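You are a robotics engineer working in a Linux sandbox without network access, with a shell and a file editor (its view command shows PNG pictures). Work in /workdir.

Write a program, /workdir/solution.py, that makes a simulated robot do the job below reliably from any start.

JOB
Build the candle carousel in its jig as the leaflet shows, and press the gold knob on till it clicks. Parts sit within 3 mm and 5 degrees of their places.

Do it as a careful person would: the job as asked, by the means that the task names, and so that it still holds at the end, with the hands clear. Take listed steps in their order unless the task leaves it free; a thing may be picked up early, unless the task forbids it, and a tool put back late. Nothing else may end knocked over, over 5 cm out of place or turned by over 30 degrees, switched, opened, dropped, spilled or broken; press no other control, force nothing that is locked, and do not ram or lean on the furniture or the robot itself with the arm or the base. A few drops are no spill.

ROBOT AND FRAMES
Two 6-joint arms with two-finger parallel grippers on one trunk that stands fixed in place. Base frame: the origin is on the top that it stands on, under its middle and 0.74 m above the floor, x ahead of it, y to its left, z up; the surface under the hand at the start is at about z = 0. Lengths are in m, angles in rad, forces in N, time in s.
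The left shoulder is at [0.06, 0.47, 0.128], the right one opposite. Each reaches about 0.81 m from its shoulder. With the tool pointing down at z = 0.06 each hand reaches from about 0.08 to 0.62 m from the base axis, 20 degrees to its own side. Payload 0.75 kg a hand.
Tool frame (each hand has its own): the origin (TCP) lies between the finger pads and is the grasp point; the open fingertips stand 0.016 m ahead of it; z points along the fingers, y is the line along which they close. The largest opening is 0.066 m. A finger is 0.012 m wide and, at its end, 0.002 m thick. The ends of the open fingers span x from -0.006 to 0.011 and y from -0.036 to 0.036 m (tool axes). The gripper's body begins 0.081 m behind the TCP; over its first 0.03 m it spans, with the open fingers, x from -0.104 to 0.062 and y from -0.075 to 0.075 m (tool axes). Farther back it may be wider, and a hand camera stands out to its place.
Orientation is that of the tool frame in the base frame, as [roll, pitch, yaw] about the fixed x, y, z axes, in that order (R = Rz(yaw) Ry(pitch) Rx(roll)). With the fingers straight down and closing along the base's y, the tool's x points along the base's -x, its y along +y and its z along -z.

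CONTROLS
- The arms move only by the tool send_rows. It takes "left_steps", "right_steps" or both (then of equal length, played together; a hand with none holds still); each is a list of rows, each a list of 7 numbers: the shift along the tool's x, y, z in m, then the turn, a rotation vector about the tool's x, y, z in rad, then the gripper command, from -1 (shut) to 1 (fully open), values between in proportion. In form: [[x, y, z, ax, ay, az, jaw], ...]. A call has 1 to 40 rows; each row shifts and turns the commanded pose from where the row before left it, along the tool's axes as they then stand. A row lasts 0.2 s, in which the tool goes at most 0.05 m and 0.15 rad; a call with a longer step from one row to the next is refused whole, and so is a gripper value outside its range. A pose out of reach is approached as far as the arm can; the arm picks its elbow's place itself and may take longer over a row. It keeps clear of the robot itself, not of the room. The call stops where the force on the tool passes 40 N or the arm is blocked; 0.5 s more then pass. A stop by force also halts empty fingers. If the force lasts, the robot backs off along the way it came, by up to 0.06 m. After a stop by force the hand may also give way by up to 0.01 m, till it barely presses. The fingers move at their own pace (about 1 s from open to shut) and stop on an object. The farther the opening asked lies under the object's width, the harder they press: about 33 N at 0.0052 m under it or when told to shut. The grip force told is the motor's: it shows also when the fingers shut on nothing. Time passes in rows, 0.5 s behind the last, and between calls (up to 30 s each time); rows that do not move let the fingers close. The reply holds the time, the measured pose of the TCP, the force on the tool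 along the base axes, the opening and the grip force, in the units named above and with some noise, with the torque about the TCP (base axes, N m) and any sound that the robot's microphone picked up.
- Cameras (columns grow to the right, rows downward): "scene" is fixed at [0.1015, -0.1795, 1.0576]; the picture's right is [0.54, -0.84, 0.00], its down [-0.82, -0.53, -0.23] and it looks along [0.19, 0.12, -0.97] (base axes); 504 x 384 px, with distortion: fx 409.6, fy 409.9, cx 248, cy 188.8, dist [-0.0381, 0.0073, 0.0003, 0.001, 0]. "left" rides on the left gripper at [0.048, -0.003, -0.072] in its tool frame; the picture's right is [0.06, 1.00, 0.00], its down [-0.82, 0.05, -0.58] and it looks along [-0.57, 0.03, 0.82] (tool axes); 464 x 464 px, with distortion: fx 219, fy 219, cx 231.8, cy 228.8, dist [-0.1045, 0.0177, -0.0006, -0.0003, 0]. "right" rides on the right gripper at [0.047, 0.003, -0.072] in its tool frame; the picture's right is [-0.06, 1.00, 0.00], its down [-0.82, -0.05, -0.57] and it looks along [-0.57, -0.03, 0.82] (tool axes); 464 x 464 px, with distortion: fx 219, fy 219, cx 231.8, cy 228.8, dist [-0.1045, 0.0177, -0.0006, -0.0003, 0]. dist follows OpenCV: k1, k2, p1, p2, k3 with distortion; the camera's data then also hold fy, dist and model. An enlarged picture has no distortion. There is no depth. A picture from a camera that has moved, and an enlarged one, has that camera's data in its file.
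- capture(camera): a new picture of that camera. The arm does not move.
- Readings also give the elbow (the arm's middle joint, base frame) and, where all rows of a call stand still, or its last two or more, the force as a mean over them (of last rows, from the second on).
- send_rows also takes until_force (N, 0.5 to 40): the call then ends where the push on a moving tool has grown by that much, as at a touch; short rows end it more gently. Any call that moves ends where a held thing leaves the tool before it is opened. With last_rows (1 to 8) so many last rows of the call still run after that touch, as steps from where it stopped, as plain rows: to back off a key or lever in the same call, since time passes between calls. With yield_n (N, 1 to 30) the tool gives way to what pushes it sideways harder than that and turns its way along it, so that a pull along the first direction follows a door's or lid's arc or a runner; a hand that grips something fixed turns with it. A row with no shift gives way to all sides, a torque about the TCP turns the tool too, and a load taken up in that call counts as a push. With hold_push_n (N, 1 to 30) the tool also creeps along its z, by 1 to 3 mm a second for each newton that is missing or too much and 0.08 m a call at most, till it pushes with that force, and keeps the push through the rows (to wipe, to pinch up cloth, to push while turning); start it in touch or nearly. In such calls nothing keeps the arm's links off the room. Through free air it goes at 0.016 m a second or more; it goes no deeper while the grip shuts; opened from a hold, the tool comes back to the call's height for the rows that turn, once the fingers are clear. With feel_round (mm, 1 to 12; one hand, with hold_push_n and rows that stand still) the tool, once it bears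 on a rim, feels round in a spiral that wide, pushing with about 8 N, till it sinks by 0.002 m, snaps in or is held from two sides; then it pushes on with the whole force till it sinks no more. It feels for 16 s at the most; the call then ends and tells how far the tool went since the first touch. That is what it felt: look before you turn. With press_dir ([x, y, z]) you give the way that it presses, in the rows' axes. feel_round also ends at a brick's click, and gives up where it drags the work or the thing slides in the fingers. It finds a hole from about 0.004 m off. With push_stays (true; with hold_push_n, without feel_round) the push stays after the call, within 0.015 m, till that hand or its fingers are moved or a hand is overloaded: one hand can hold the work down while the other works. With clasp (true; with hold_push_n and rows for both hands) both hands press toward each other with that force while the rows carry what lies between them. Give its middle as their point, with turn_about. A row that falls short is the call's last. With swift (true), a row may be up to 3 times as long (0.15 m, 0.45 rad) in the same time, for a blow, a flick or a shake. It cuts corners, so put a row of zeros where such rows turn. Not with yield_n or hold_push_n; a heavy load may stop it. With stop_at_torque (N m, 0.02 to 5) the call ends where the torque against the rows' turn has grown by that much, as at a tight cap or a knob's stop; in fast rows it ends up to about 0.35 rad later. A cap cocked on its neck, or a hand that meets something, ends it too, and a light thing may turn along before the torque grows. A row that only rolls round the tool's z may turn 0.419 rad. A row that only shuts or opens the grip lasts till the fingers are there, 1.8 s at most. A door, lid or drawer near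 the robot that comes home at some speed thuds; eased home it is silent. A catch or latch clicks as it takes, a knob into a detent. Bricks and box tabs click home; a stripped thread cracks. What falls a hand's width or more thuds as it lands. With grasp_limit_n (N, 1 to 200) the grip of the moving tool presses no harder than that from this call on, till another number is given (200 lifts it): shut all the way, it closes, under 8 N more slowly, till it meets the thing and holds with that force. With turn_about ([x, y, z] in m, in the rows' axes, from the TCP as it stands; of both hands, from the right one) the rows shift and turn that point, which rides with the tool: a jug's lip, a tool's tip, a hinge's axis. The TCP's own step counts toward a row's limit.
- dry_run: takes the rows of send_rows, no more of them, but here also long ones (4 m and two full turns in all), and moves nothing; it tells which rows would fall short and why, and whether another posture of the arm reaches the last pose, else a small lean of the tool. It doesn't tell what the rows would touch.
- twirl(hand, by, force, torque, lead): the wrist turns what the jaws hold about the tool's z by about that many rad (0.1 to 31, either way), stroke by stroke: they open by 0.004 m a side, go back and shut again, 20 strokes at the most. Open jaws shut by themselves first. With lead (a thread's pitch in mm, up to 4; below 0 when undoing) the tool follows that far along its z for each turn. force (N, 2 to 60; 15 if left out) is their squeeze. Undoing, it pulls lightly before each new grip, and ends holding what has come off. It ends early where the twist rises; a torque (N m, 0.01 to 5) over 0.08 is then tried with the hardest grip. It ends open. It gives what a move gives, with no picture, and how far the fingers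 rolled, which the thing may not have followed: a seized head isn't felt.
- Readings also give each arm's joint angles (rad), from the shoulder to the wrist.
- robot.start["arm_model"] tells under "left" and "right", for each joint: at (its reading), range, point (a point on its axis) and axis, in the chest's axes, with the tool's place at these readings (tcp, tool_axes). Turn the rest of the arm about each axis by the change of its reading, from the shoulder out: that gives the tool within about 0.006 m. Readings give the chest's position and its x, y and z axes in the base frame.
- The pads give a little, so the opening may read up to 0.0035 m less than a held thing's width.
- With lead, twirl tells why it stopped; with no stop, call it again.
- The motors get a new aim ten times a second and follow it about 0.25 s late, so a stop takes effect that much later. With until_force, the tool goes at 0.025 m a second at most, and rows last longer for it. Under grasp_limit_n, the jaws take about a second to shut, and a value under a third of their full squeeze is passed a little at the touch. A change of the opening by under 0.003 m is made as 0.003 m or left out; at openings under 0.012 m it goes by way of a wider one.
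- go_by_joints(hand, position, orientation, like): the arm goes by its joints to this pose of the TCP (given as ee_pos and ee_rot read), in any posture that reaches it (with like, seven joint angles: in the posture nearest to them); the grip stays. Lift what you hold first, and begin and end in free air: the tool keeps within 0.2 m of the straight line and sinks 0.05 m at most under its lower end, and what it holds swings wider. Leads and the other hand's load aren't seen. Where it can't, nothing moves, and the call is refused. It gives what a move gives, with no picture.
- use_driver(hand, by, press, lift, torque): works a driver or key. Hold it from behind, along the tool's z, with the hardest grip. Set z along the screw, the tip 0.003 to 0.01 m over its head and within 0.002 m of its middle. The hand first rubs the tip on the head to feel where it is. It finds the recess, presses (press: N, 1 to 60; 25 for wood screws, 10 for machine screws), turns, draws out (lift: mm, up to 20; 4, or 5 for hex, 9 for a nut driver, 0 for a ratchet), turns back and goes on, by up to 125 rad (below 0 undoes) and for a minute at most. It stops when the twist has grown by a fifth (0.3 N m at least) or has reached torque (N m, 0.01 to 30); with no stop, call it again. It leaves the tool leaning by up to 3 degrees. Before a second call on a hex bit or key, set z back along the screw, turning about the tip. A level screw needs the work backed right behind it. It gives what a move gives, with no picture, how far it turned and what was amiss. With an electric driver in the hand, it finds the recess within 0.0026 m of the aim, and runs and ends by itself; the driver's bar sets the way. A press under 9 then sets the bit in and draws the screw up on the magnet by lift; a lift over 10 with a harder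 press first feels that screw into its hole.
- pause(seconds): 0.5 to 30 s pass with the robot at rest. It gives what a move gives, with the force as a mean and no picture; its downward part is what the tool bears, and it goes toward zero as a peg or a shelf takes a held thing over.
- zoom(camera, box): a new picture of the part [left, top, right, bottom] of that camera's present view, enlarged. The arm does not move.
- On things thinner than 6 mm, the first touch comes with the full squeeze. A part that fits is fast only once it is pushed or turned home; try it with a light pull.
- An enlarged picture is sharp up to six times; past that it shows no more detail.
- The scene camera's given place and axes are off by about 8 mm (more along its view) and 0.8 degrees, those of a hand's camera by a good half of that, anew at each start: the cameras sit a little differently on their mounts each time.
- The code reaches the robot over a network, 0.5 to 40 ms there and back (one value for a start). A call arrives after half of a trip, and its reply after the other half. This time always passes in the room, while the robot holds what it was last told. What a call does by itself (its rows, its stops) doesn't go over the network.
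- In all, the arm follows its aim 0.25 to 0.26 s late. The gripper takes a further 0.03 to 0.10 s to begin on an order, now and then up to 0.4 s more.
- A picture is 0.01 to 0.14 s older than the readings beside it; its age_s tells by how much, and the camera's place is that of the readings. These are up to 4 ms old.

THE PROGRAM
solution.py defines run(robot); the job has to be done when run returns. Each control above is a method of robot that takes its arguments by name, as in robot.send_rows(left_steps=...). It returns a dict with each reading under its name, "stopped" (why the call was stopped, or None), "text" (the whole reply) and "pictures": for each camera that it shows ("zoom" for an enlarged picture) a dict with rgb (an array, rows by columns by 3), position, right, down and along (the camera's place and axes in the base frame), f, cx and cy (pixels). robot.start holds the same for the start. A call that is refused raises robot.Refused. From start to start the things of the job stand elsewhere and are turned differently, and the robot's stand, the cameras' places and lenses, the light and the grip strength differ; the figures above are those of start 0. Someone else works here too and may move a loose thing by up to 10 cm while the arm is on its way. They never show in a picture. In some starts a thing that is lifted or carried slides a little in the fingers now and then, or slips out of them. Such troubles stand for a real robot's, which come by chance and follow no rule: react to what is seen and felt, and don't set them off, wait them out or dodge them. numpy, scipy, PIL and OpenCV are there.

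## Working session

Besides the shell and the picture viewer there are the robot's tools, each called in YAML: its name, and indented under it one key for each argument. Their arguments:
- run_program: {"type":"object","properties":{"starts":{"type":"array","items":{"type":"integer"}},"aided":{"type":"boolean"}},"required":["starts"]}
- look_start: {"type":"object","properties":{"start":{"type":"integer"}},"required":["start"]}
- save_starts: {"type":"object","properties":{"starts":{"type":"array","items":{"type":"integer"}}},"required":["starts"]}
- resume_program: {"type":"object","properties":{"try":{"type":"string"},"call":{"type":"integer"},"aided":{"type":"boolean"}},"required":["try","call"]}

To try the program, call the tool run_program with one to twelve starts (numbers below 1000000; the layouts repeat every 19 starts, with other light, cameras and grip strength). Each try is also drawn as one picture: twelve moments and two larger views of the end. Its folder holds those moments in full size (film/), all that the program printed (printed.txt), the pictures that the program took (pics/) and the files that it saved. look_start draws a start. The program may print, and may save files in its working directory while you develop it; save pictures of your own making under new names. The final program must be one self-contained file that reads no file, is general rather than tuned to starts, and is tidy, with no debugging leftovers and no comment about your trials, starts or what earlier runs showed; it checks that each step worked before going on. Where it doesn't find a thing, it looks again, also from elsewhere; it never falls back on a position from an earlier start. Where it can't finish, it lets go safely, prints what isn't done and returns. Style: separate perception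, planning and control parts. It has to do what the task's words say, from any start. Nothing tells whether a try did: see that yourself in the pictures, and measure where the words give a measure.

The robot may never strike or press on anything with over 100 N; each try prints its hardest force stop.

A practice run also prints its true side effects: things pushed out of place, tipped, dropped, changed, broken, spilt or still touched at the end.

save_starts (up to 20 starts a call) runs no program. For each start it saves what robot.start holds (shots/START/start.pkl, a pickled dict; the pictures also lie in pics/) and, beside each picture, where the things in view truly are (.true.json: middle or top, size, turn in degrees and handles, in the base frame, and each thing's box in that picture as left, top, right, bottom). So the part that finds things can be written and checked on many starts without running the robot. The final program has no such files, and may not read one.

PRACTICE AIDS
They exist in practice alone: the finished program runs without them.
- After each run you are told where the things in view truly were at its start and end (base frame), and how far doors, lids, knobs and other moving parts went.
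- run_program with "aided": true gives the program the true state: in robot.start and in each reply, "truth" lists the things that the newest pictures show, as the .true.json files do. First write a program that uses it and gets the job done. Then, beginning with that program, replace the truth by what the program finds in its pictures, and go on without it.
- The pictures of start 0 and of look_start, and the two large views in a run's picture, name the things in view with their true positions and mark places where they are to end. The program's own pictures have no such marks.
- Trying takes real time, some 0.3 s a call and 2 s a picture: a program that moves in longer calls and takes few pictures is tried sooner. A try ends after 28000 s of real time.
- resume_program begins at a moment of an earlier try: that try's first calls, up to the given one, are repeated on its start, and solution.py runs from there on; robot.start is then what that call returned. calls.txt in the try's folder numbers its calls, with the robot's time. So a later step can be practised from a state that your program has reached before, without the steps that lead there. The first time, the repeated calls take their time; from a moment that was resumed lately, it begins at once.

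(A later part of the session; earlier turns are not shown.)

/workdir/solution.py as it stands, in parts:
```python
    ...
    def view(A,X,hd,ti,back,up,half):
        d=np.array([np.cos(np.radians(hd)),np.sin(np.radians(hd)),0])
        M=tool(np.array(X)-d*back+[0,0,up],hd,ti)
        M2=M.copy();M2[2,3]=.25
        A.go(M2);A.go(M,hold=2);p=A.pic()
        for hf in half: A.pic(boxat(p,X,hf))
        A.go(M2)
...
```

View /workdir/out/m.png

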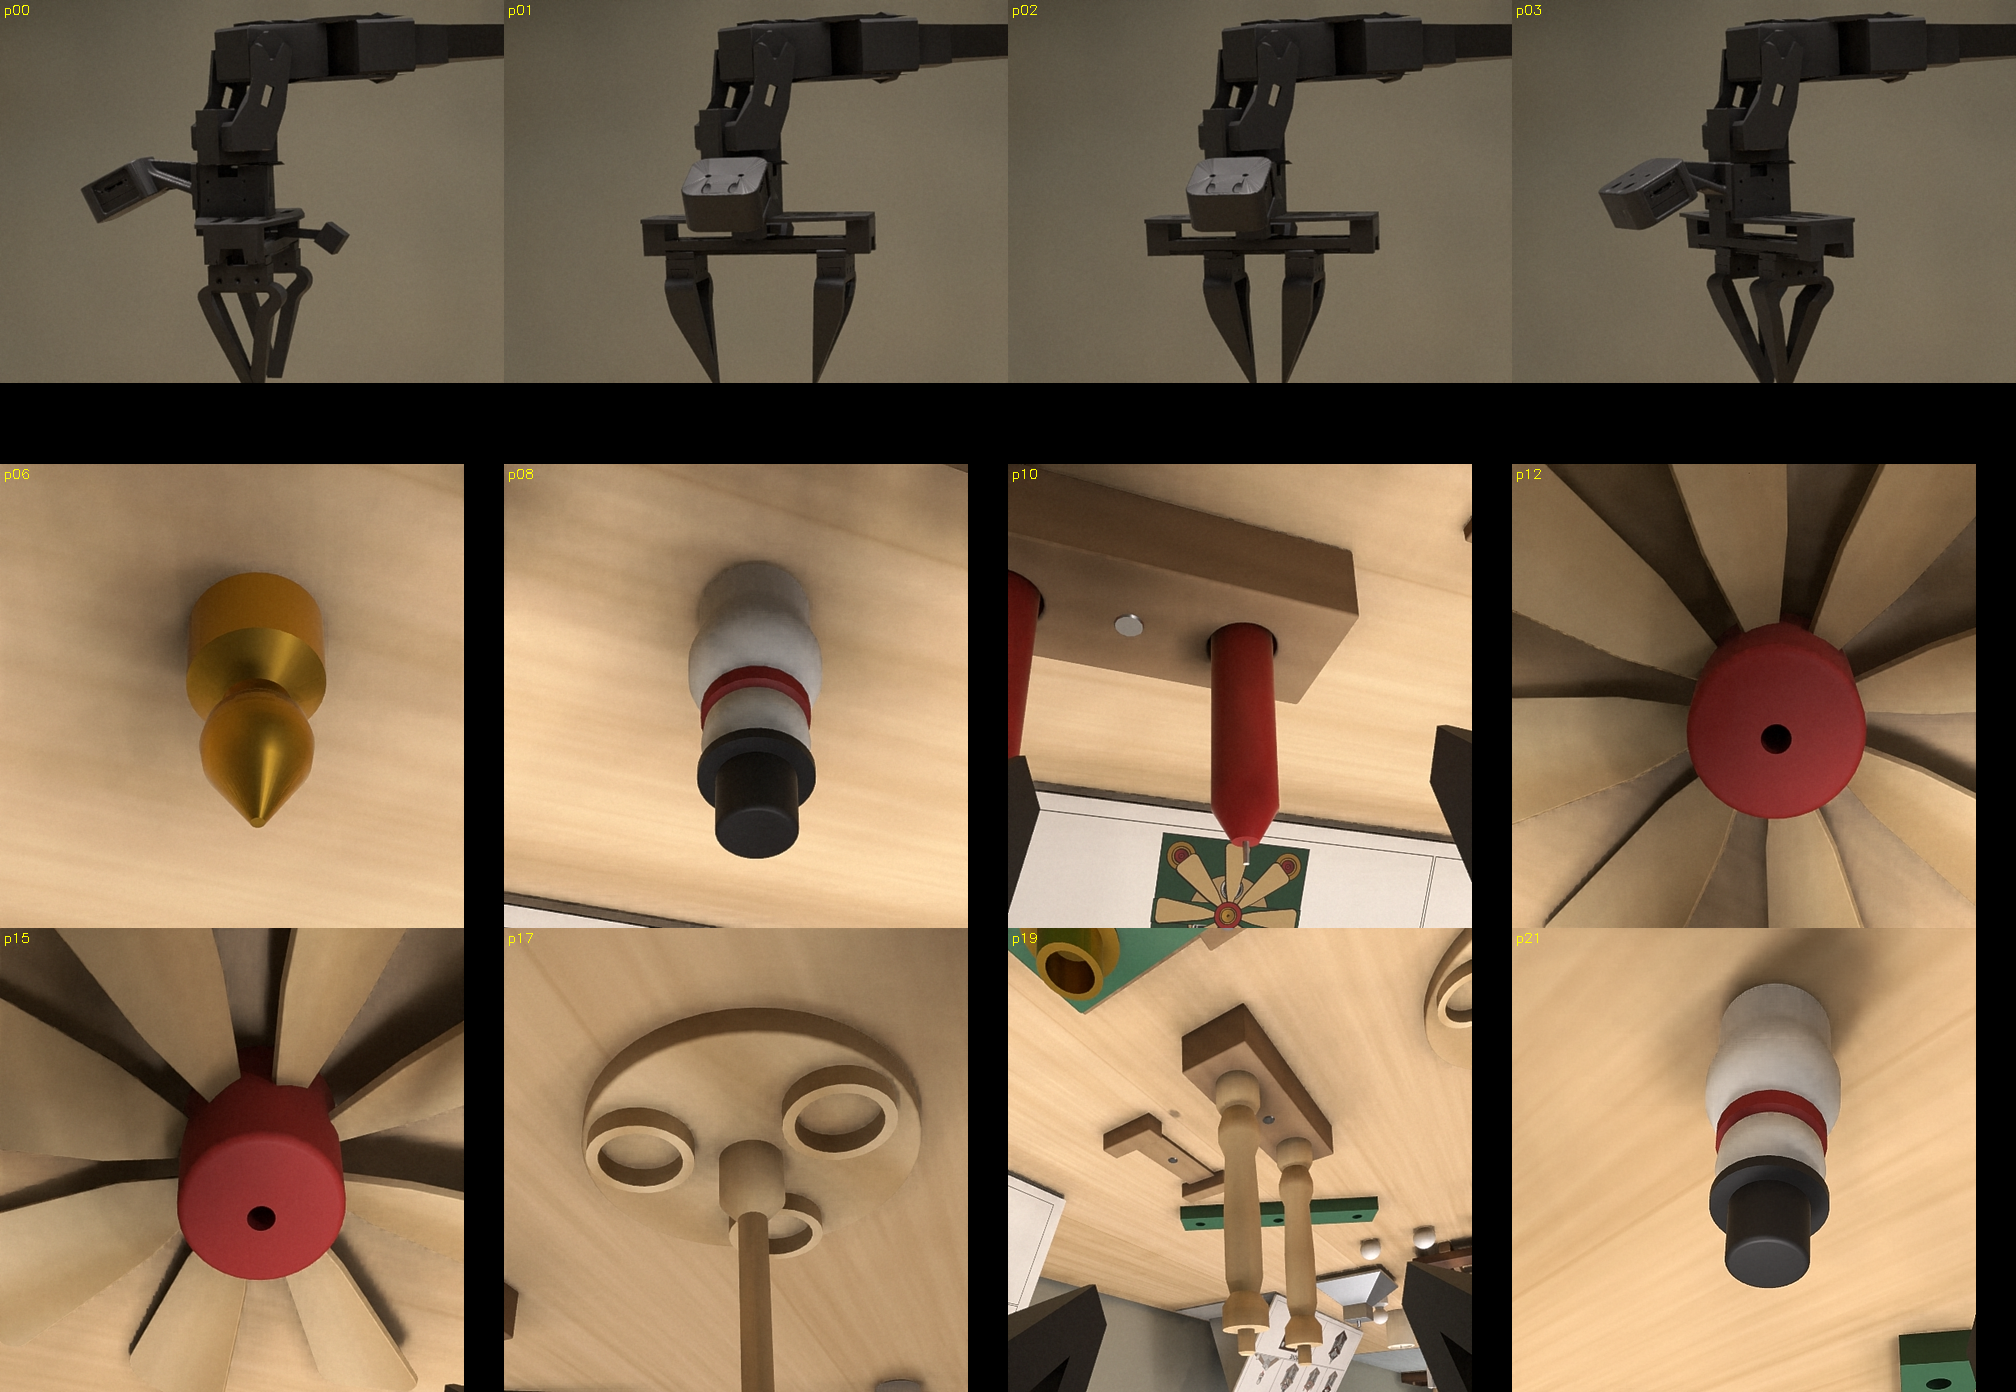

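```bash
cd /workdir; mkdir -p src; cat > src/a_head.py <<'E'
"""Builds the candle carousel in its jig with two arms.

Geometry    rigid transforms, solids and the shapes of the kit
Perception  fits those shapes to the edges in the camera pictures
Planning    arm kinematics, clearances, grasps and paths
Control     moves the soft arms and learns how they differ from their readings
Assembly    the steps of the leaflet, each one checked before the next
"""
import itertools

import cv2
import numpy as np
from scipy.spatial import ConvexHull
from scipy.spatial.transform import Rotation

MM = 1e-3
DEG = np.pi / 180
UP = np.array([0.0, 0.0, 1.0])
E
cat > src/b_geom.py <<'E'
# ======================================================================================
# Geometry
# ======================================================================================

def frame(rot=None, pos=(0, 0, 0)):
    out = np.eye(4)
    if rot is not None:
        out[:3, :3] = rot
    out[:3, 3] = pos
    return out


def inverse(pose):
    return frame(pose[:3, :3].T, -pose[:3, :3].T @ pose[:3, 3])


def apply(pose, points):
    return np.asarray(points) @ pose[:3, :3].T + pose[:3, 3]


def turn(vector):
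    return Rotation.from_rotvec(vector).as_matrix()


def turn_vector(rot):
    return Rotation.from_matrix(rot).as_rotvec()


def about(axis, angle):
    """Rotation matrices about coordinate axis 0, 1 or 2, for one angle or an array."""
    angle = np.asarray(angle, float)
    out = np.zeros(angle.shape + (3, 3))
    i, j = (axis + 1) % 3, (axis + 2) % 3
    out[..., axis, axis] = 1
    out[..., i, i] = out[..., j, j] = np.cos(angle)
    out[..., j, i] = np.sin(angle)
    out[..., i, j] = -np.sin(angle)
    return out


def norm(vector):
    return np.linalg.norm(vector, axis=-1)


def unit(vector):
    return vector / np.maximum(norm(vector), 1e-12)[..., None]


def wrap(angle, period=2 * np.pi):
    return (angle + period / 2) % period - period / 2


def standing(x, y, z=0.0, yaw=0.0):
    return frame(about(2, yaw), (x, y, z))


def shifted(pose, shift):
    return frame(pose[:3, :3], pose[:3, 3] + shift)


def nudged(pose, twist):
    """The pose shifted and turned about its own origin, both along the outer axes."""
    return frame(turn(twist[3:]) @ pose[:3, :3], pose[:3, 3] + twist[:3])


def twist_between(start, end):
    return np.r_[end[:3, 3] - start[:3, 3], turn_vector(end[:3, :3] @ start[:3, :3].T)]


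def yaw_of(pose):
    return np.arctan2(pose[1, 0], pose[0, 0])


def lean_of(pose):
    return np.arccos(np.clip(pose[2, 2], -1, 1))


def swing(start, end):
    """The smallest rotation that takes one unit vector to another."""
    axis = np.cross(start, end)
    return turn(unit(axis) * np.arctan2(norm(axis), start @ end))


# How each surface looks: log brightness, red against green, red and green against blue.
PAINTS = {"table": (0.0, 0.22, 0.42), "wood": (-0.1, 0.24, 0.55), "walnut": (-0.6, 0.33, 0.45),
          "green": (-0.7, -0.45, 0.0), "gold": (-0.3, 0.33, 1.5), "red": (-0.9, 1.2, 0.5),
          "white": (0.1, 0.05, 0.05), "black": (-1.7, 0.05, 0.05), "hole": (-2.0, -0.2, 0.1),
          "steel": (-0.1, 0.03, 0.03), "hand": (-2.0, 0.1, 0.1)}
PAINT = {name: index for index, name in enumerate(PAINTS)}


class Lathe:
    """A solid of revolution about a vertical axis. The profile rows are radius and height
    in mm; they run outward along the underside, up, and inward over the top. A third entry
    names the paint from there on."""

    def __init__(self, profile, at=(0, 0), traced=True):
        self.at = np.array([at[0], at[1], 0.0]) * MM
        self.rz = np.array([row[:2] for row in profile], float) * MM
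        names = itertools.accumulate((row[2:] for row in profile[:-1]), lambda old, new: new or old)
        self.paint = np.array([PAINT[name[0]] for name in names])
        self.step = np.diff(self.rz, axis=0)
        self.normal = unit(self.step[:, ::-1] * (1, -1))
        self.traced = traced

    def edges(self, eye, spacing):
        """Points and tangents along the outline and the creases, as seen from the eye."""
        eye = eye - self.at
        reach, bearing = np.hypot(eye[0], eye[1]), np.arctan2(eye[1], eye[0])
        rz, tangent_rz, angle, around = [], [], [], []
        for k, (step, (nr, nz)) in enumerate(zip(self.step, self.normal)):
            r, z = self.rz[k]
            if abs(nr * r - nz * (eye[2] - z)) < abs(nr) * reach:
                side = np.arccos((nr * r - nz * (eye[2] - z)) / (nr * reach))
                count = int(norm(step) / spacing + 0.8)
                along = self.rz[k] + np.outer((np.arange(count) + 0.5) / max(count, 1), step)
                rz.append(np.vstack([along, along]))
                angle.append(np.repeat([side, -side], count))
                tangent_rz.append(np.tile(step, (2 * count, 1)))
                around.append(np.zeros(2 * count))
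            r, z = self.rz[k + 1]
            if r < 0.4 * MM:
                continue
            pair = self.normal[k:k + 2]
            count = max(8, int(2 * np.pi * r / spacing))
            ring = (np.arange(count) + 0.5) * 2 * np.pi / count
            facing = np.outer(pair[:, 0], reach * np.cos(ring) - r) + pair[:, 1:] * (eye[2] - z) > 0
            sharp = len(pair) == 1 or pair[0] @ pair[1] < 0.6 or self.paint[k] != self.paint[k + 1]
            ring = ring[facing.any(0) if sharp else facing[0] != facing[1]]
            rz.append(np.tile((r, z), (len(ring), 1)))
            angle.append(ring)
            tangent_rz.append(np.zeros((len(ring), 2)))
            around.append(np.ones(len(ring)))
        rz, tangent_rz, around = np.vstack(rz), np.vstack(tangent_rz), np.concatenate(around)
        angle = np.concatenate(angle) + bearing
        c, s = np.cos(angle), np.sin(angle)
        points = np.c_[rz[:, 0] * c, rz[:, 0] * s, rz[:, 1]] + self.at
        tangents = np.c_[tangent_rz[:, 0] * c - around * s, tangent_rz[:, 0] * s + around * c, tangent_rz[:, 1]]
        return points, unit(tangents)

    def cast(self, eye, rays):
        """Distance along each unit ray to the solid, and the paint met there."""
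        depth, paint = np.full(len(rays), np.inf), np.zeros(len(rays), int)
        eye = eye - self.at
        flat = np.maximum(norm(rays[:, :2]), 1e-9)
        near = np.abs(eye[0] * rays[:, 1] - eye[1] * rays[:, 0]) / flat < self.rz[:, 0].max() + 1e-5
        if near.any():
            d = rays[near]
            dz = np.where(np.abs(d[:, 2:]) < 1e-4, 1e-4, d[:, 2:])
            t0, dt = (self.rz[:-1, 1] - eye[2]) / dz, self.step[:, 1] / dz
            dd, de = flat[near, None] ** 2, d[:, :2] @ eye[:2, None]
            r0, dr = self.rz[:-1, 0], self.step[:, 0]
            a = dd * dt * dt - dr * dr
            b = (dd * t0 + de) * dt - r0 * dr
            c = (dd * t0 + 2 * de) * t0 + eye[:2] @ eye[:2] - r0 * r0
            root = np.sqrt(np.maximum(b * b - a * c, 0))
            a = np.where(np.abs(a) < 1e-18, 1e-18, a)
            best = np.full(t0.shape, np.inf)
            for u in ((-b - root) / a, (-b + root) / a):
                t = t0 + u * dt
                best = np.where((root > 0) & (u >= 0) & (u <= 1) & (t > 0) & (t < best), t, best)
            depth[near], paint[near] = best.min(1), self.paint[best.argmin(1)]
        return depth, paint


class Block:
    """The convex solid spanned by corners given in mm."""

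    def __init__(self, corners, paint, traced=True):
        self.corners = np.array(corners, float) * MM
        hull = ConvexHull(self.corners)
        self.planes = np.unique(hull.equations.round(7), axis=0)
        self.paint, self.traced = PAINT[paint], traced
        self.ribs = []
        for i, (face, others) in enumerate(zip(hull.simplices, hull.neighbors)):
            for k, j in enumerate(others):
                if i < j and hull.equations[i, :3] @ hull.equations[j, :3] < 0.9999:
                    self.ribs.append((*self.corners[np.delete(face, k)], hull.equations[[i, j]]))

    def edges(self, eye, spacing):
        points, tangents = [np.zeros((0, 3))], [np.zeros((0, 3))]
        for start, end, planes in self.ribs:
            facing = planes[:, :3] @ eye + planes[:, 3] > 0
            if facing[0] != facing[1] or (facing[0] and planes[0, :3] @ planes[1, :3] < 0.6):
                count = int(norm(end - start) / spacing + 0.5)
                points.append(start + np.outer((np.arange(count) + 0.5) / max(count, 1), end - start))
                tangents.append(np.tile(unit(end - start), (count, 1)))
        return np.vstack(points), np.vstack(tangents)

    def cast(self, eye, rays):
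        slope = rays @ self.planes[:, :3].T
        t = -(self.planes[:, :3] @ eye + self.planes[:, 3]) / np.where(np.abs(slope) < 1e-12, 1e-12, slope)
        enter = np.where(slope < 0, t, -np.inf).max(1)
        leave = np.where(slope >= 0, t, np.inf).min(1)
        return np.where((enter < leave) & (enter > 0), enter, np.inf), np.full(len(rays), self.paint)


def box(x, y, z, paint, traced=True):
    return Block(list(itertools.product(x, y, z)), paint, traced)


def spot(at, radius, height, paint):
    """A round mark on a level face: a hole or the head of a screw."""
    return Lathe([(radius, height, paint), (radius, height + 0.02), (0, height + 0.02)], at)
E
cat > src/d_vision.py <<'E'
# ======================================================================================
# Perception
# ======================================================================================

SHADE = 0.35    # weight of brightness against colour
LOOKS = np.array(list(PAINTS.values())) * (SHADE, 1, 1)


class Body:
    """Solids with a pose. The doubt (six standard deviations, shift and turn along the axes
    of `doubt_axes`) is how far a fit may move it; a body without doubt stays put."""

    def __init__(self, solids, pose, doubt=None, traced=True, doubt_axes=None):
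        self.solids, self.pose, self.traced = solids, pose, traced
        self.doubt, self.doubt_axes = doubt, doubt_axes
        self.support, self.spread = 0.0, None


def doubt(shift, turning):
    return np.r_[np.broadcast_to(shift, 3) * MM, np.broadcast_to(turning, 3) * DEG]


class View:
    """One picture. Its lens is a body, which several views from one place can share."""

    def __init__(self, picture, lens, riders=()):
        self.lens, self.riders = lens, list(riders)
        self.rgb = np.asarray(picture["rgb"], np.float32)
        self.size = np.array(self.rgb.shape[1::-1])
        self.focal = np.array([picture["f"], picture.get("fy", picture["f"])], float)
        self.centre = np.array([picture["cx"], picture["cy"]], float)
        self.dist = np.asarray(picture.get("dist", np.zeros(5)), float)
        self.cache = {}

    def project(self, points):
        """Pixels and depths of points of the room."""
        local = apply(inverse(self.lens.pose), points)
        depth = local[..., 2]
        xy = np.clip(local[..., :2] / np.maximum(depth, 1e-4)[..., None], -2, 2)
        return self.distort(xy) * self.focal + self.centre, depth

    def distort(self, xy):
        k1, k2, p1, p2, _ = self.dist
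        x, y = xy[..., 0], xy[..., 1]
        r2 = x * x + y * y
        gain = 1 + k1 * r2 + k2 * r2 * r2
        return np.stack([x * gain + 2 * p1 * x * y + p2 * (r2 + 2 * x * x),
                         y * gain + 2 * p2 * x * y + p1 * (r2 + 2 * y * y)], -1)

    def rays(self, pixels):
        seen = (np.asarray(pixels, float) - self.centre) / self.focal
        xy = seen.copy()
        for _ in range(8 if self.dist.any() else 0):
            xy += seen - self.distort(xy)
        return unit(np.concatenate([xy, np.ones_like(xy[..., :1])], -1)) @ self.lens.pose[:3, :3].T

    @property
    def eye(self):
        return self.lens.pose[:3, 3]

    def on_level(self, pixels, height):
        """Where the pixels' rays meet a level plane."""
        rays = self.rays(pixels)
        return self.eye + rays * ((height - self.eye[2]) / np.minimum(rays[..., 2:], -1e-3))

    def inside(self, pixels, margin=0):
        return ((pixels >= margin) & (pixels <= self.size - 1 - margin)).all(-1)

    def looks(self, blur=0.8):
        """The picture in the terms of LOOKS, in which exposure and colour cast only add a constant."""
        if blur not in self.cache:
            log = np.log(cv2.GaussianBlur(self.rgb, (0, 0), blur) + 8)
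            r, g, b = log[..., 0], log[..., 1], log[..., 2]
            self.cache[blur] = np.dstack([SHADE * (r + g) / 2, r - g, (r + g) / 2 - b]).astype(np.float32)
        return self.cache[blur]


def sample(image, pixels):
    pixels = pixels.astype(np.float32)
    return cv2.remap(image, pixels[..., 0], pixels[..., 1], cv2.INTER_LINEAR, borderMode=cv2.BORDER_REPLICATE)


def cast(bodies, eye, rays):
    """Depth, paint and body index of what each ray meets first; the table if nothing."""
    depth = np.where(rays[:, 2] < 0, (eye[2] + 2 * MM) / np.maximum(-rays[:, 2], 1e-6), np.inf)
    paint, owner = np.zeros(len(rays), int), np.full(len(rays), -1)
    for index, body in enumerate(bodies):
        local_eye, local_rays = apply(inverse(body.pose), eye), rays @ body.pose[:3, :3]
        for solid in body.solids:
            d, p = solid.cast(local_eye, local_rays)
            nearer = d < depth
            depth[nearer], paint[nearer], owner[nearer] = d[nearer], p[nearer], index
    return depth, paint, owner


class Trace:
    """The visible edges of one body in one view, and the change of colour expected across them."""

    def __init__(self, view, body, scene, pitch=5.0):
        self.view, self.body = view, body
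        eye = apply(inverse(body.pose), view.eye)
        spacing = pitch * max(norm(eye), 0.08) / view.focal[0]
        pieces = [solid.edges(eye, spacing) for solid in body.solids if solid.traced]
        self.points, self.tangents = (np.vstack(part) for part in zip(*pieces))
        self.update()
        self.keep(view.inside(self.pixels, 3) & (self.depth > 0.02))
        scene = [other for other in scene if other is not body] + [body] + view.riders
        offset = apply(body.pose, self.points) - view.eye
        self.keep(cast(scene, view.eye, unit(offset))[0] > norm(offset) - 0.3 * MM)
        count = len(self.points)
        sides = np.vstack([self.pixels + side * self.normals for side in (-2.0, -0.5, 0.5, 2.0)])
        _, paint, owner = cast(scene, view.eye, view.rays(sides))
        paint, owner = paint.reshape(4, count), owner.reshape(4, count)
        self.change = unit(LOOKS[paint[3]] - LOOKS[paint[0]])
        self.plain = norm(LOOKS[paint[3]] - LOOKS[paint[0]]) < 0.17
        self.paints = paint[[0, 3]].T
        own = scene.index(body)
        self.keep((paint[0] == paint[1]) & (paint[2] == paint[3]) & (owner == own).any(0))

    def keep(self, chosen):
        for name, value in vars(self).items():
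            if isinstance(value, np.ndarray):
                setattr(self, name, value[chosen])

    def update(self):
        points = apply(self.body.pose, self.points)
        self.pixels, self.depth = self.view.project(points)
        along = self.view.project(points + 1e-4 * self.tangents @ self.body.pose[:3, :3].T)[0] - self.pixels
        self.normals = unit(along)[:, ::-1] * (1, -1)

    def response(self, slope):
        """How strongly slopes of the looks (edge, place, 3) agree with the expected change."""
        return np.where(self.plain[:, None], np.abs(slope[..., 0]), np.einsum("nsc,nc->ns", slope, self.change))

    def search(self, reach):
        """Finds each edge in the picture within reach pixels along its normal."""
        self.update()
        steps = np.arange(-reach - 1, reach + 1.01, 0.5)
        line = self.pixels[:, None] + steps[:, None] * self.normals[:, None]
        along = 1.2 * (self.normals[:, ::-1] * (1, -1))[:, None]
        looks = sum(sample(self.view.looks(), line + side * along) for side in (-1, 0, 1)) / 3
        strength = self.response(looks[:, 3:-1] - looks[:, 1:-3])
        steps = steps[2:-2]
        peak = (strength >= np.roll(strength, 1, 1)) & (strength >= np.roll(strength, -1, 1))
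        peak[:, [0, -1]] = False
        liking = np.where(peak, np.sqrt(np.maximum(strength, 0)) * np.exp(-(steps / reach) ** 2), 0)
        best = liking.argmax(1)
        rows = np.arange(len(best))
        strength = strength[rows, best] * (liking[rows, best] > 0)
        self.found = self.pixels + steps[best, None] * self.normals
        self.found += self.centre_on_edge()[:, None] * self.normals
        self.weight = np.clip(strength / np.where(self.plain, 0.02, 0.04) - 0.3, 0, 1) * self.view.inside(self.found, 2)

    def centre_on_edge(self):
        """The offset from the found places to where the colour is halfway across the edge."""
        steps = np.arange(-2.5, 2.51, 0.5)
        line = self.found[:, None] + steps[:, None] * self.normals[:, None]
        along = 1.2 * (self.normals[:, ::-1] * (1, -1))[:, None]
        colour = sum(sample(self.view.rgb, line + side * along) for side in (-1, 0, 1))
        across = unit(colour[:, -3] - colour[:, 2])
        rise = np.maximum(np.einsum("nsc,nc->ns", np.diff(colour, axis=1), across), 0) ** 2
        middles = steps[1:] - 0.25
        rise *= np.exp(-(middles / 2.2) ** 4)
        return rise @ middles / (rise.sum(1) + 1e-6)

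    def misses(self):
        """Distance in pixels from each edge to where it was found, and its slope per metre."""
        points = apply(self.body.pose, self.points)
        pixels = self.view.project(points)[0]
        slopes = [((self.view.project(points + 1e-5 * axis)[0] - pixels) * self.normals).sum(1) for axis in np.eye(3)]
        return ((self.found - pixels) * self.normals).sum(1), np.stack(slopes, 1) / 1e-5, points

    def agreement(self, shifts, blur):
        """For each shift in pixels, the share of the edges that the picture bears out."""
        key = ("slopes", blur)
        if key not in self.view.cache:
            looks = self.view.looks(blur)
            slopes = [cv2.Sobel(looks, cv2.CV_32F, dx, 1 - dx, scale=(blur + 0.6) / 8) for dx in (1, 0)]
            self.view.cache[key] = np.pad(np.dstack(slopes), ((1, 1), (1, 1), (0, 0)))
        index = np.rint(self.pixels[:, None] + shifts).astype(int) + 1
        slopes = self.view.cache[key][np.clip(index[..., 1], 0, self.view.size[1] + 1),
                                      np.clip(index[..., 0], 0, self.view.size[0] + 1)]
        nx, ny = self.normals.T[:, :, None, None].astype(np.float32)
        across = self.response(slopes[..., :3] * nx + slopes[..., 3:] * ny)
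        along = np.abs(self.response(slopes[..., 3:] * nx - slopes[..., :3] * ny))
        floor = np.where(self.plain, 0.008, 0.03)[:, None]
        merit = np.clip((across - along) / (np.abs(across) + along + floor), -0.3, 1)
        weight = np.where(self.plain, 0.5, 1.0)
        return weight @ merit / max(weight.sum(), 1)


def slide(view, body, scene, reach):
    """The shift in pixels, up to reach, at which the body's edges fit best, and how well."""
    trace = Trace(view, body, scene, pitch=7.0)
    if len(trace.points) < 8:
        return np.zeros(2), 0.0
    trace.keep(np.linspace(0, len(trace.points) - 1, min(len(trace.points), 160)).astype(int))
    best, step = np.zeros(2), max(1.0, reach / 14)
    while True:
        span = np.arange(-np.ceil(reach / step), np.ceil(reach / step) + 0.1) * step
        shifts = best + np.stack(np.meshgrid(span, span), -1).reshape(-1, 2)
        score = trace.agreement(shifts, max(1.0, round(step * 0.7)))
        best = shifts[score.argmax()]
        if step <= 1:
            return best, score.max()
        reach, step = 1.5 * step, max(1.0, step / 3)


def aim_lens(view, body, scene, angle):
    """Turns the lens by up to the angle so that a known body's edges fit the picture."""
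    shift, score = slide(view, body, scene, angle * view.focal[0])
    middle = np.clip(view.project(body.pose[:3, 3])[0], 0.25 * view.size, 0.75 * view.size)
    rot = swing(view.rays(middle + shift), view.rays(middle))
    view.lens.pose = frame(rot @ view.lens.pose[:3, :3], view.eye)
    return score


def fit(views, scene, reaches=(6, 4, 2.5, 2), expected=None):
    """Moves all doubtful bodies and lenses till the edges lie on those in the pictures.
    Sets each body's support (share of its edges found) and spread (covariance of its pose)."""
    lenses = list({id(view.lens): view.lens for view in views}.values())
    free = [body for body in lenses + list(scene) if body.doubt is not None]
    slot = {id(body): slice(6 * i, 6 * i + 6) for i, body in enumerate(free)}
    priors = []
    for body in free:
        axes = np.kron(np.eye(2), np.eye(3) if body.doubt_axes is None else body.doubt_axes)
        priors.append(((expected or {}).get(body, body.pose), axes @ np.diag(body.doubt ** -2.0) @ axes.T))
    for reach in reaches:
        traces = [Trace(view, body, scene) for view in views for body in scene
                  if body.traced and (body.doubt is not None or view.lens.doubt is not None)]
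        traces = [trace for trace in traces if len(trace.points)]
        for trace in traces:
            trace.search(reach)
        for scale in (reach / 2.5, reach / 4, max(reach / 6, 0.4)):
            stiffness, pull = np.zeros((6 * len(free),) * 2), np.zeros(6 * len(free))
            for body, (pose, information) in zip(free, priors):
                stiffness[slot[id(body)], slot[id(body)]] += information
                pull[slot[id(body)]] += information @ twist_between(body.pose, pose)
            for trace in traces:
                miss, slope, points = trace.misses()
                weight = trace.weight * np.where(trace.plain, 0.3, 1.0) / (1 + (miss / scale) ** 2) ** 2
                rows = np.zeros((len(miss), len(pull)))
                for body, sign in ((trace.body, 1), (trace.view.lens, -1)):
                    if body.doubt is not None:
                        rows[:, slot[id(body)]] = sign * np.c_[slope, np.cross(points - body.pose[:3, 3], slope)]
                stiffness += rows.T @ (rows * weight[:, None]) / max(scale, 0.7) ** 2
                pull += rows.T @ (miss * weight) / max(scale, 0.7) ** 2
            spread = np.linalg.inv(stiffness)
            for body in free:
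                body.pose = nudged(body.pose, (spread @ pull)[slot[id(body)]])
                body.spread = spread[slot[id(body)], slot[id(body)]]
    for body in lenses + list(scene):
        own = [trace for trace in traces if body in (trace.body, trace.view.lens)]
        hits = sum((np.where(t.plain, 0.3, 1) * (t.weight > 0.2) * (np.abs(t.misses()[0]) < 1.2)).sum() for t in own)
        body.support = hits / (sum(np.where(t.plain, 0.3, 1).sum() for t in own) + 3)
    return traces
E
cat > dev/tools.py <<'E'
import pickle,sys,os,glob,time,json
G={}
def load(*names):
    fs=sorted(glob.glob('/workdir/src/*.py'))
    for f in fs:
        if not names or os.path.basename(f)[0] in names: exec(compile(open(f).read(),f,'exec'),G)
    return G
import numpy as np,cv2
np.set_printoptions(precision=2,suppress=True,linewidth=200)
def camT(p):
    M=np.eye(4);R=np.c_[p['right'],p['down'],p['along']];u,_,v=np.linalg.svd(R);M[:3,:3]=u@v;M[:3,3]=p['position'];return M
def overlay(view,traces,sc=2,found=True):
    im=cv2.resize(view.rgb.astype(np.uint8)[...,::-1],None,fx=sc,fy=sc,interpolation=cv2.INTER_CUBIC).copy()
    for t in traces:
        if t.view is not view: continue
        t.update()
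        ok=(np.abs(t.misses()[0])<1.2)&(t.weight>.2) if hasattr(t,'found') and found else np.ones(len(t.pixels),bool)
        for p,o,pl in zip(t.pixels,ok,t.plain):
            cv2.circle(im,tuple(int(x) for x in ((p+.5)*sc-.5)*16),int(16*max(1,sc*.6)),((255,255,0) if pl else (255,0,0)) if o else (255,0,255),-1,cv2.LINE_AA,4)
    return im
def mont(ims,cols,out='/workdir/out/m.png'):
    H=max(i.shape[0] for i in ims);W=max(i.shape[1] for i in ims)
    ims=[np.pad(i,((0,H-i.shape[0]),(0,W-i.shape[1]),(0,0))) for i in ims]
    while len(ims)%cols: ims.append(ims[0]*0)
    cv2.imwrite(out,np.vstack([np.hstack(ims[r:r+cols]) for r in range(0,len(ims),cols)]))
def logpics(run):
    return [e for e in pickle.load(open(f'/workdir/runs/{run}/log.pkl','rb')) if e['tag']=='pic']
def runpic(run,n):
    f=glob.glob(f'/workdir/runs/{run}/pics/{n}*.png')[0]
    p={k:(np.array(v) if isinstance(v,list) else v) for k,v in json.load(open(f[:-4]+'.json')).items()}
    p['rgb']=cv2.imread(f)[...,::-1].copy();return p
E
cat > dev/t3.py <<'E'
from tools import *
globals().update(load('a','b','d'))
def base(P):
    top,cx,cy,hy=P['top'],P['cup'],P['cup'],P['hole']
    s=[box((-85,85),(-85,85),(4,top),'green')]
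    for x in(-cx,cx):
        for y in(-cy,cy):
            s.append(Lathe([(P['dr'],top,'gold'),(P['dr'],P['dz']),(P['co'],P['dz']),(P['co'],P['cz']),(P['ci'],P['cz']),(P['ci'],P['dz']),(0,P['dz'])],(x,y)))
    s+=[spot((0,y),P['hr'],top,'hole') for y in(-hy,hy)]
    s.append(Lathe([(P['wr'],top,'gold'),(P['wr'],P['wz']),(P['pr'],P['wz']),(P['pr'],42.5),(P['pr']-1.5,44),(0,44)]))
    s.append(box((-97,97),(-97,97),(0,4),'walnut',False))
    for a,b in(((-30,30),(86,97)),((-30,30),(-97,-86)),((86,97),(-30,30)),((-97,-86),(-30,30))): s.append(box(a,b,(4,12),'walnut',False))
    return s
P=dict(top=20,cup=64,hole=72,dr=14,dz=21.5,co=10,cz=33,ci=8,hr=5,wr=9,wz=23,pr=3)
if __name__=='__main__':
    pics=logpics('006_start18')
    ims=[]
    for p in [runpic('003_start0','003'),runpic('004_start11','013'),pics[26]['pic'],pics[22]['pic']]:
        b=Body(base(P),standing(.33,-.13)); v=View(p,Body([],camT(p),doubt(10,3)))
        t0=time.time()
        print(aim_lens(v,b,[b],6*DEG if p['f']<1000 else 2*DEG),time.time()-t0)
        tr=fit([v],[b],(12,8,6,4,3)); print(b.support,twist_between(camT(p),v.lens.pose)/doubt(1,1),time.time()-t0)
        ims.append(overlay(v,tr))
    mont(ims,2)
E
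cd dev; python3 t3.py
```

```text
0.5388530269642762 0.07469820976257324
0.5845018450184503 [-6.44  4.22  4.67 -0.66 -0.69 -0.19] 0.14272594451904297
0.35923729755027206 0.06343793869018555
0.5128358208955224 [ 5.34  5.03  3.61 -0.43 -0.6  -0.23] 0.14733123779296875
0.0788834831238535 0.03804898262023926
0.3254564983888293 [-1.36 14.83  1.57 -2.94  3.38 -1.65] 0.092864990234375
0.14676224546150132 0.03095269203186035
0.4459518599562364 [ 6.38 -2.32  8.26 -2.3   3.61 -2.34] 0.08751273155212402
```

View /workdir/out/m.png

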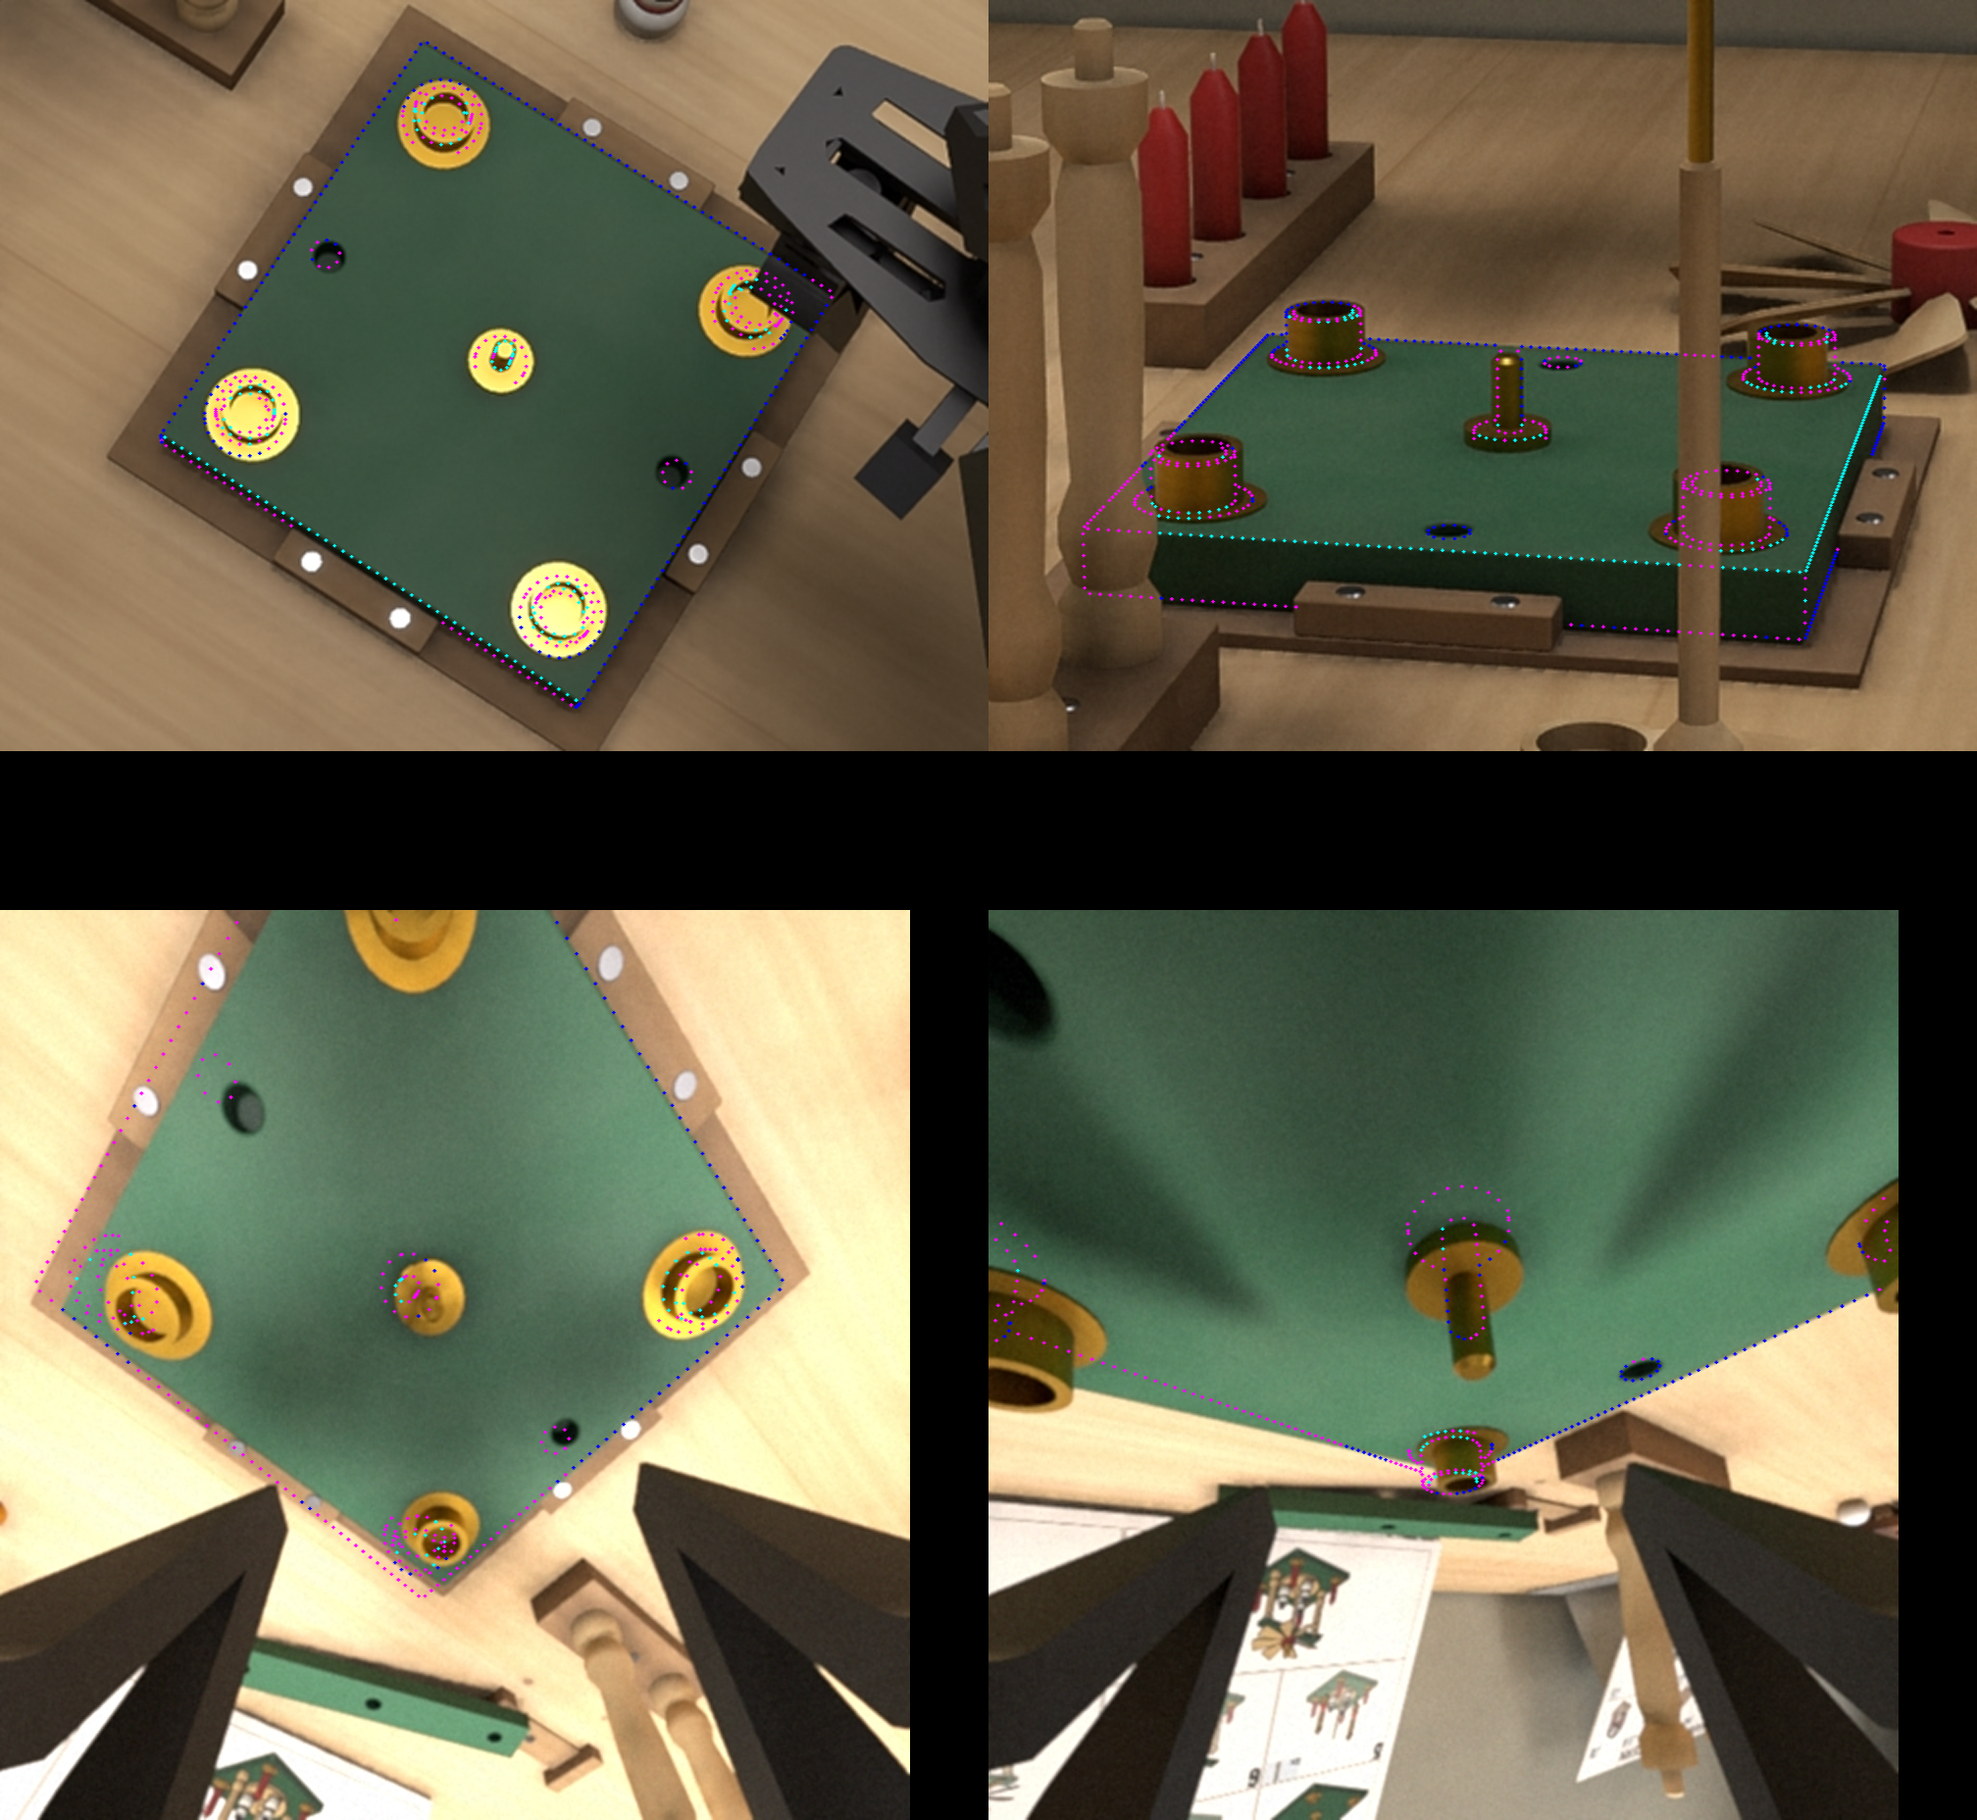

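```bash
cd /workdir; python3 - <<'E'
s=open('src/d_vision.py').read()
s=s.replace('''        steps = np.arange(-reach - 1, reach + 1.01, 0.5)
        line = self.pixels[:, None] + steps[:, None] * self.normals[:, None]
        along = 1.2 * (self.normals[:, ::-1] * (1, -1))[:, None]
        looks = sum(sample(self.view.looks(), line + side * along) for side in (-1, 0, 1)) / 3
''','''        coarse = 2 if reach > 9 else 1
        steps = np.arange(-reach - coarse, reach + 1.01 * coarse, 0.5 * coarse)
        line = self.pixels[:, None] + steps[:, None] * self.normals[:, None]
        along = 1.2 * coarse * (self.normals[:, ::-1] * (1, -1))[:, None]
        looks = sum(sample(self.view.looks(0.8 * coarse), line + side * along) for side in (-1, 0, 1)) / 3
''')
s=s.replace('''        liking = np.where(peak, np.sqrt(np.maximum(strength, 0)) * np.exp(-(steps / reach) ** 2), 0)
''','''        liking = np.where(peak, np.maximum(strength, 0) * np.exp(-(steps / reach) ** 2), 0)
''')
s=s.replace('''        self.weight = np.clip(strength / np.where(self.plain, 0.02, 0.04) - 0.3, 0, 1) * self.view.inside(self.found, 2)
''','''        self.weight = np.clip(strength / np.where(self.plain, 0.02, 0.05) - 0.3, 0, 1) * self.view.inside(self.found, 2)
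        self.weight *= np.where(self.plain, 0.3 / coarse ** 3, 1.0)
''')
s=s.replace("weight = trace.weight * np.where(trace.plain, 0.3, 1.0) / (1","weight = trace.weight / (1")
s=s.replace("hits = sum((np.where(t.plain, 0.3, 1) * (t.weight > 0.2) * (np.abs(t.misses()[0]) < 1.2)).sum() for t in own)","hits = sum(t.weight @ (np.abs(t.misses()[0]) < 1.2) for t in own)")
s=s.replace("for scale in (reach / 2.5, reach / 4, max(reach / 6, 0.4)):","for scale in (reach / 1.5, reach / 2.5, max(reach / 4, 0.6)):")
s=s.replace("/ max(scale, 0.7) ** 2","/ np.clip(scale, 0.7, 3) ** 2")
open('src/d_vision.py','w').write(s)
E
sed -i 's/(t.weight>.2)/(t.weight>.1)/' dev/tools.py
cat >> dev/tools.py <<'E'
def adjust(groups,make,P,keys,reaches=(4,3,2,2,2),sig=1.0):
    """groups: list of (views,scene,[bodies using the shape]); refines P[keys] jointly with poses"""
    from scipy.spatial import cKDTree
    g=G
    for reach in reaches:
        A=np.eye(len(keys))/sig**2;b=np.zeros(len(keys))
        sol=make(P); per=[make({**P,k:P[k]+1e-3}) for k in keys]
        for views,scene,bodies in groups:
            for bd in bodies: bd.solids=sol
            trs=g['fit'](views,scene,(reach,))
            free=list({id(v.lens):v.lens for v in views}.values())+list(scene); free=[f for f in free if f.doubt is not None]
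            n=6*len(free); H=np.zeros((n+len(keys),)*2); h=np.zeros(n+len(keys))
            for i,f in enumerate(free): H[6*i:6*i+6,6*i:6*i+6]=np.diag(f.doubt**-2.)
            for t in trs:
                miss,slope,pts=t.misses(); w=t.weight/(1+(miss/(reach/2.5))**2)**2
                J=np.zeros((len(miss),len(h)))
                for f,sg in((t.body,1),(t.view.lens,-1)):
                    if f in free: i=free.index(f);J[:,6*i:6*i+6]=sg*np.c_[slope,np.cross(pts-f.pose[:3,3],slope)]
                if t.body in bodies:
                    eye=g['apply'](g['inverse'](t.body.pose),t.view.eye); sp=5*max(np.linalg.norm(eye),.08)/t.view.focal[0]
                    E=lambda S:np.vstack([s.edges(eye,sp)[0] for s in S if s.traced])
                    p0=E(sol); p0=p0[cKDTree(p0).query(t.points)[1]]
                    for j,S in enumerate(per):
                        p1=E(S); d=p1[cKDTree(p1).query(p0)[1]]-p0; d[np.linalg.norm(d,axis=1)>2e-5]=0
                        J[:,n+j]=((d@t.body.pose[:3,:3].T)*slope).sum(1)/1e-3
                H+=J.T@(J*w[:,None]);h+=J.T@(w*miss)
            K=np.linalg.solve(H[:n,:n],H[:n,n:]).T
            A+=H[n:,n:]-K@H[:n,n:]; b+=h[n:]-K@h[:n]
        d=np.linalg.solve(A,b)
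        for k,x in zip(keys,d): P[k]+=x
    sd=np.sqrt(np.diag(np.linalg.inv(A)))
    print(' '.join(f'{k}={P[k]:.2f}({s:.2f})' for k,s in zip(keys,sd)))
    for views,scene,bodies in groups:
        for bd in bodies: bd.solids=make(P)
E
cat > dev/t3.py <<'E'
from tools import *
globals().update(load('a','b','d'))
def base(P):
    top,cx,cy,hy=P['top'],P['cup'],P['cup'],P['hole']
    s=[box((-85,85),(-85,85),(P['bot'],top),'green')]
    for x in(-cx,cx):
        for y in(-cy,cy):
            s.append(Lathe([(P['dr'],top,'gold'),(P['dr'],P['dz']),(P['co'],P['dz']),(P['co'],P['cz']),(P['ci'],P['cz']),(P['ci'],P['cf']),(0,P['cf'])],(x,y)))
    s+=[spot((0,y),P['hr'],top,'hole') for y in(-hy,hy)]
    s.append(Lathe([(P['wr'],top,'gold'),(P['wr'],P['wz']),(P['pr'],P['wz']),(P['pr'],P['pz']-1.5),(P['pr']-1.5,P['pz']),(0,P['pz'])]))
    s.append(box((-97,97),(-97,97),(0,P['bot']),'walnut',False))
    for a,b in(((-30,30),(86,97)),((-30,30),(-97,-86)),((86,97),(-30,30)),((-97,-86),(-30,30))): s.append(box(a,b,(4,12),'walnut',False))
    return s
P=dict(top=20,bot=3,cup=62,hole=70,dr=16,dz=21.5,co=10.5,cz=34,ci=8.3,cf=21.5,hr=5,wr=11,wz=23,pr=3.5,pz=44)
if __name__=='__main__':
    pics=logpics('006_start18')
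    gs=[]
    for p in [runpic('003_start0','003'),runpic('004_start11','013'),runpic('003_start0','006')]+[pics[i]['pic'] for i in range(22,46,2)]:
        b=Body(base(P),standing(.33,-.13)); v=View(p,Body([],camT(p),doubt(10,3)))
        if p['f']>1000: aim_lens(v,b,[b],2*DEG)
        tr=fit([v],[b],(40,30,20,12,8,6,4,3) if p['f']<1000 else (12,8,6,4,3)); print(round(b.support,2),twist_between(camT(p),v.lens.pose)/doubt(1,1))
        if b.support>.4: gs.append(([v],[b],[b]))
    adjust(gs,base,P,[k for k in P if k!='top'],(5,4,3,3,2,2,2))
    ims=[]
    for vs,sc,_ in gs:
        tr=fit(vs,sc,(2,2)); print(round(sc[0].support,2),end=' '); ims.append(overlay(vs[0],tr,1.5))
    mont([ims[i] for i in(0,1,2,3,5,-1)],3)
E
cd dev; python3 t3.py
```

```text
0.82 [-5.11  3.96  4.68 -0.65 -0.62 -0.18]
0.76 [ 4.59  3.08  2.7  -0.45 -0.69 -0.21]
0.81 [-4.29  6.04  5.57 -1.76 -1.39 -3.96]
0.85 [ -2.71 -11.25  -2.96   2.48   2.3   -4.75]
0.89 [-6.13 -9.81  1.59  2.48  2.39 -3.9 ]
0.92 [-4.13 -9.17  5.53  2.15  2.4  -3.11]
0.88 [-7.41 -6.31 -0.28  2.23  2.26 -3.79]
0.87 [ -0.4  -11.9    2.22   2.58   2.97  -3.59]
0.88 [  1.48 -11.52   1.58   2.95   2.82  -3.64]
0.89 [-6.24 -6.8  -4.27  1.89  2.14 -4.01]
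0.76 [-7.92 -9.66 -2.69  2.93  2.89 -3.18]
0.86 [  2.29 -12.12   2.08   2.36   3.04  -3.35]
0.84 [-5.15 -2.51  4.82  1.93  2.12 -3.69]
0.85 [ -7.85 -10.43  -0.26   2.83   2.59  -3.08]
0.83 [ -2.27 -10.66  -2.9    2.91   2.32  -4.51]
bot=2.88(0.12) cup=62.20(0.03) hole=70.20(0.07) dr=16.07(0.03) dz=21.46(0.07) co=10.41(0.03) cz=34.45(0.07) ci=7.56(0.06) cf=22.26(0.26) hr=5.14(0.05) wr=11.14(0.05) wz=24.37(0.10) pr=3.77(0.06) pz=42.67(0.15)
0.71 0.81 0.79 0.91 0.95 0.94 0.92 0.87 0.93 0.92 0.84 0.91 0.88 0.85 0.83 
```

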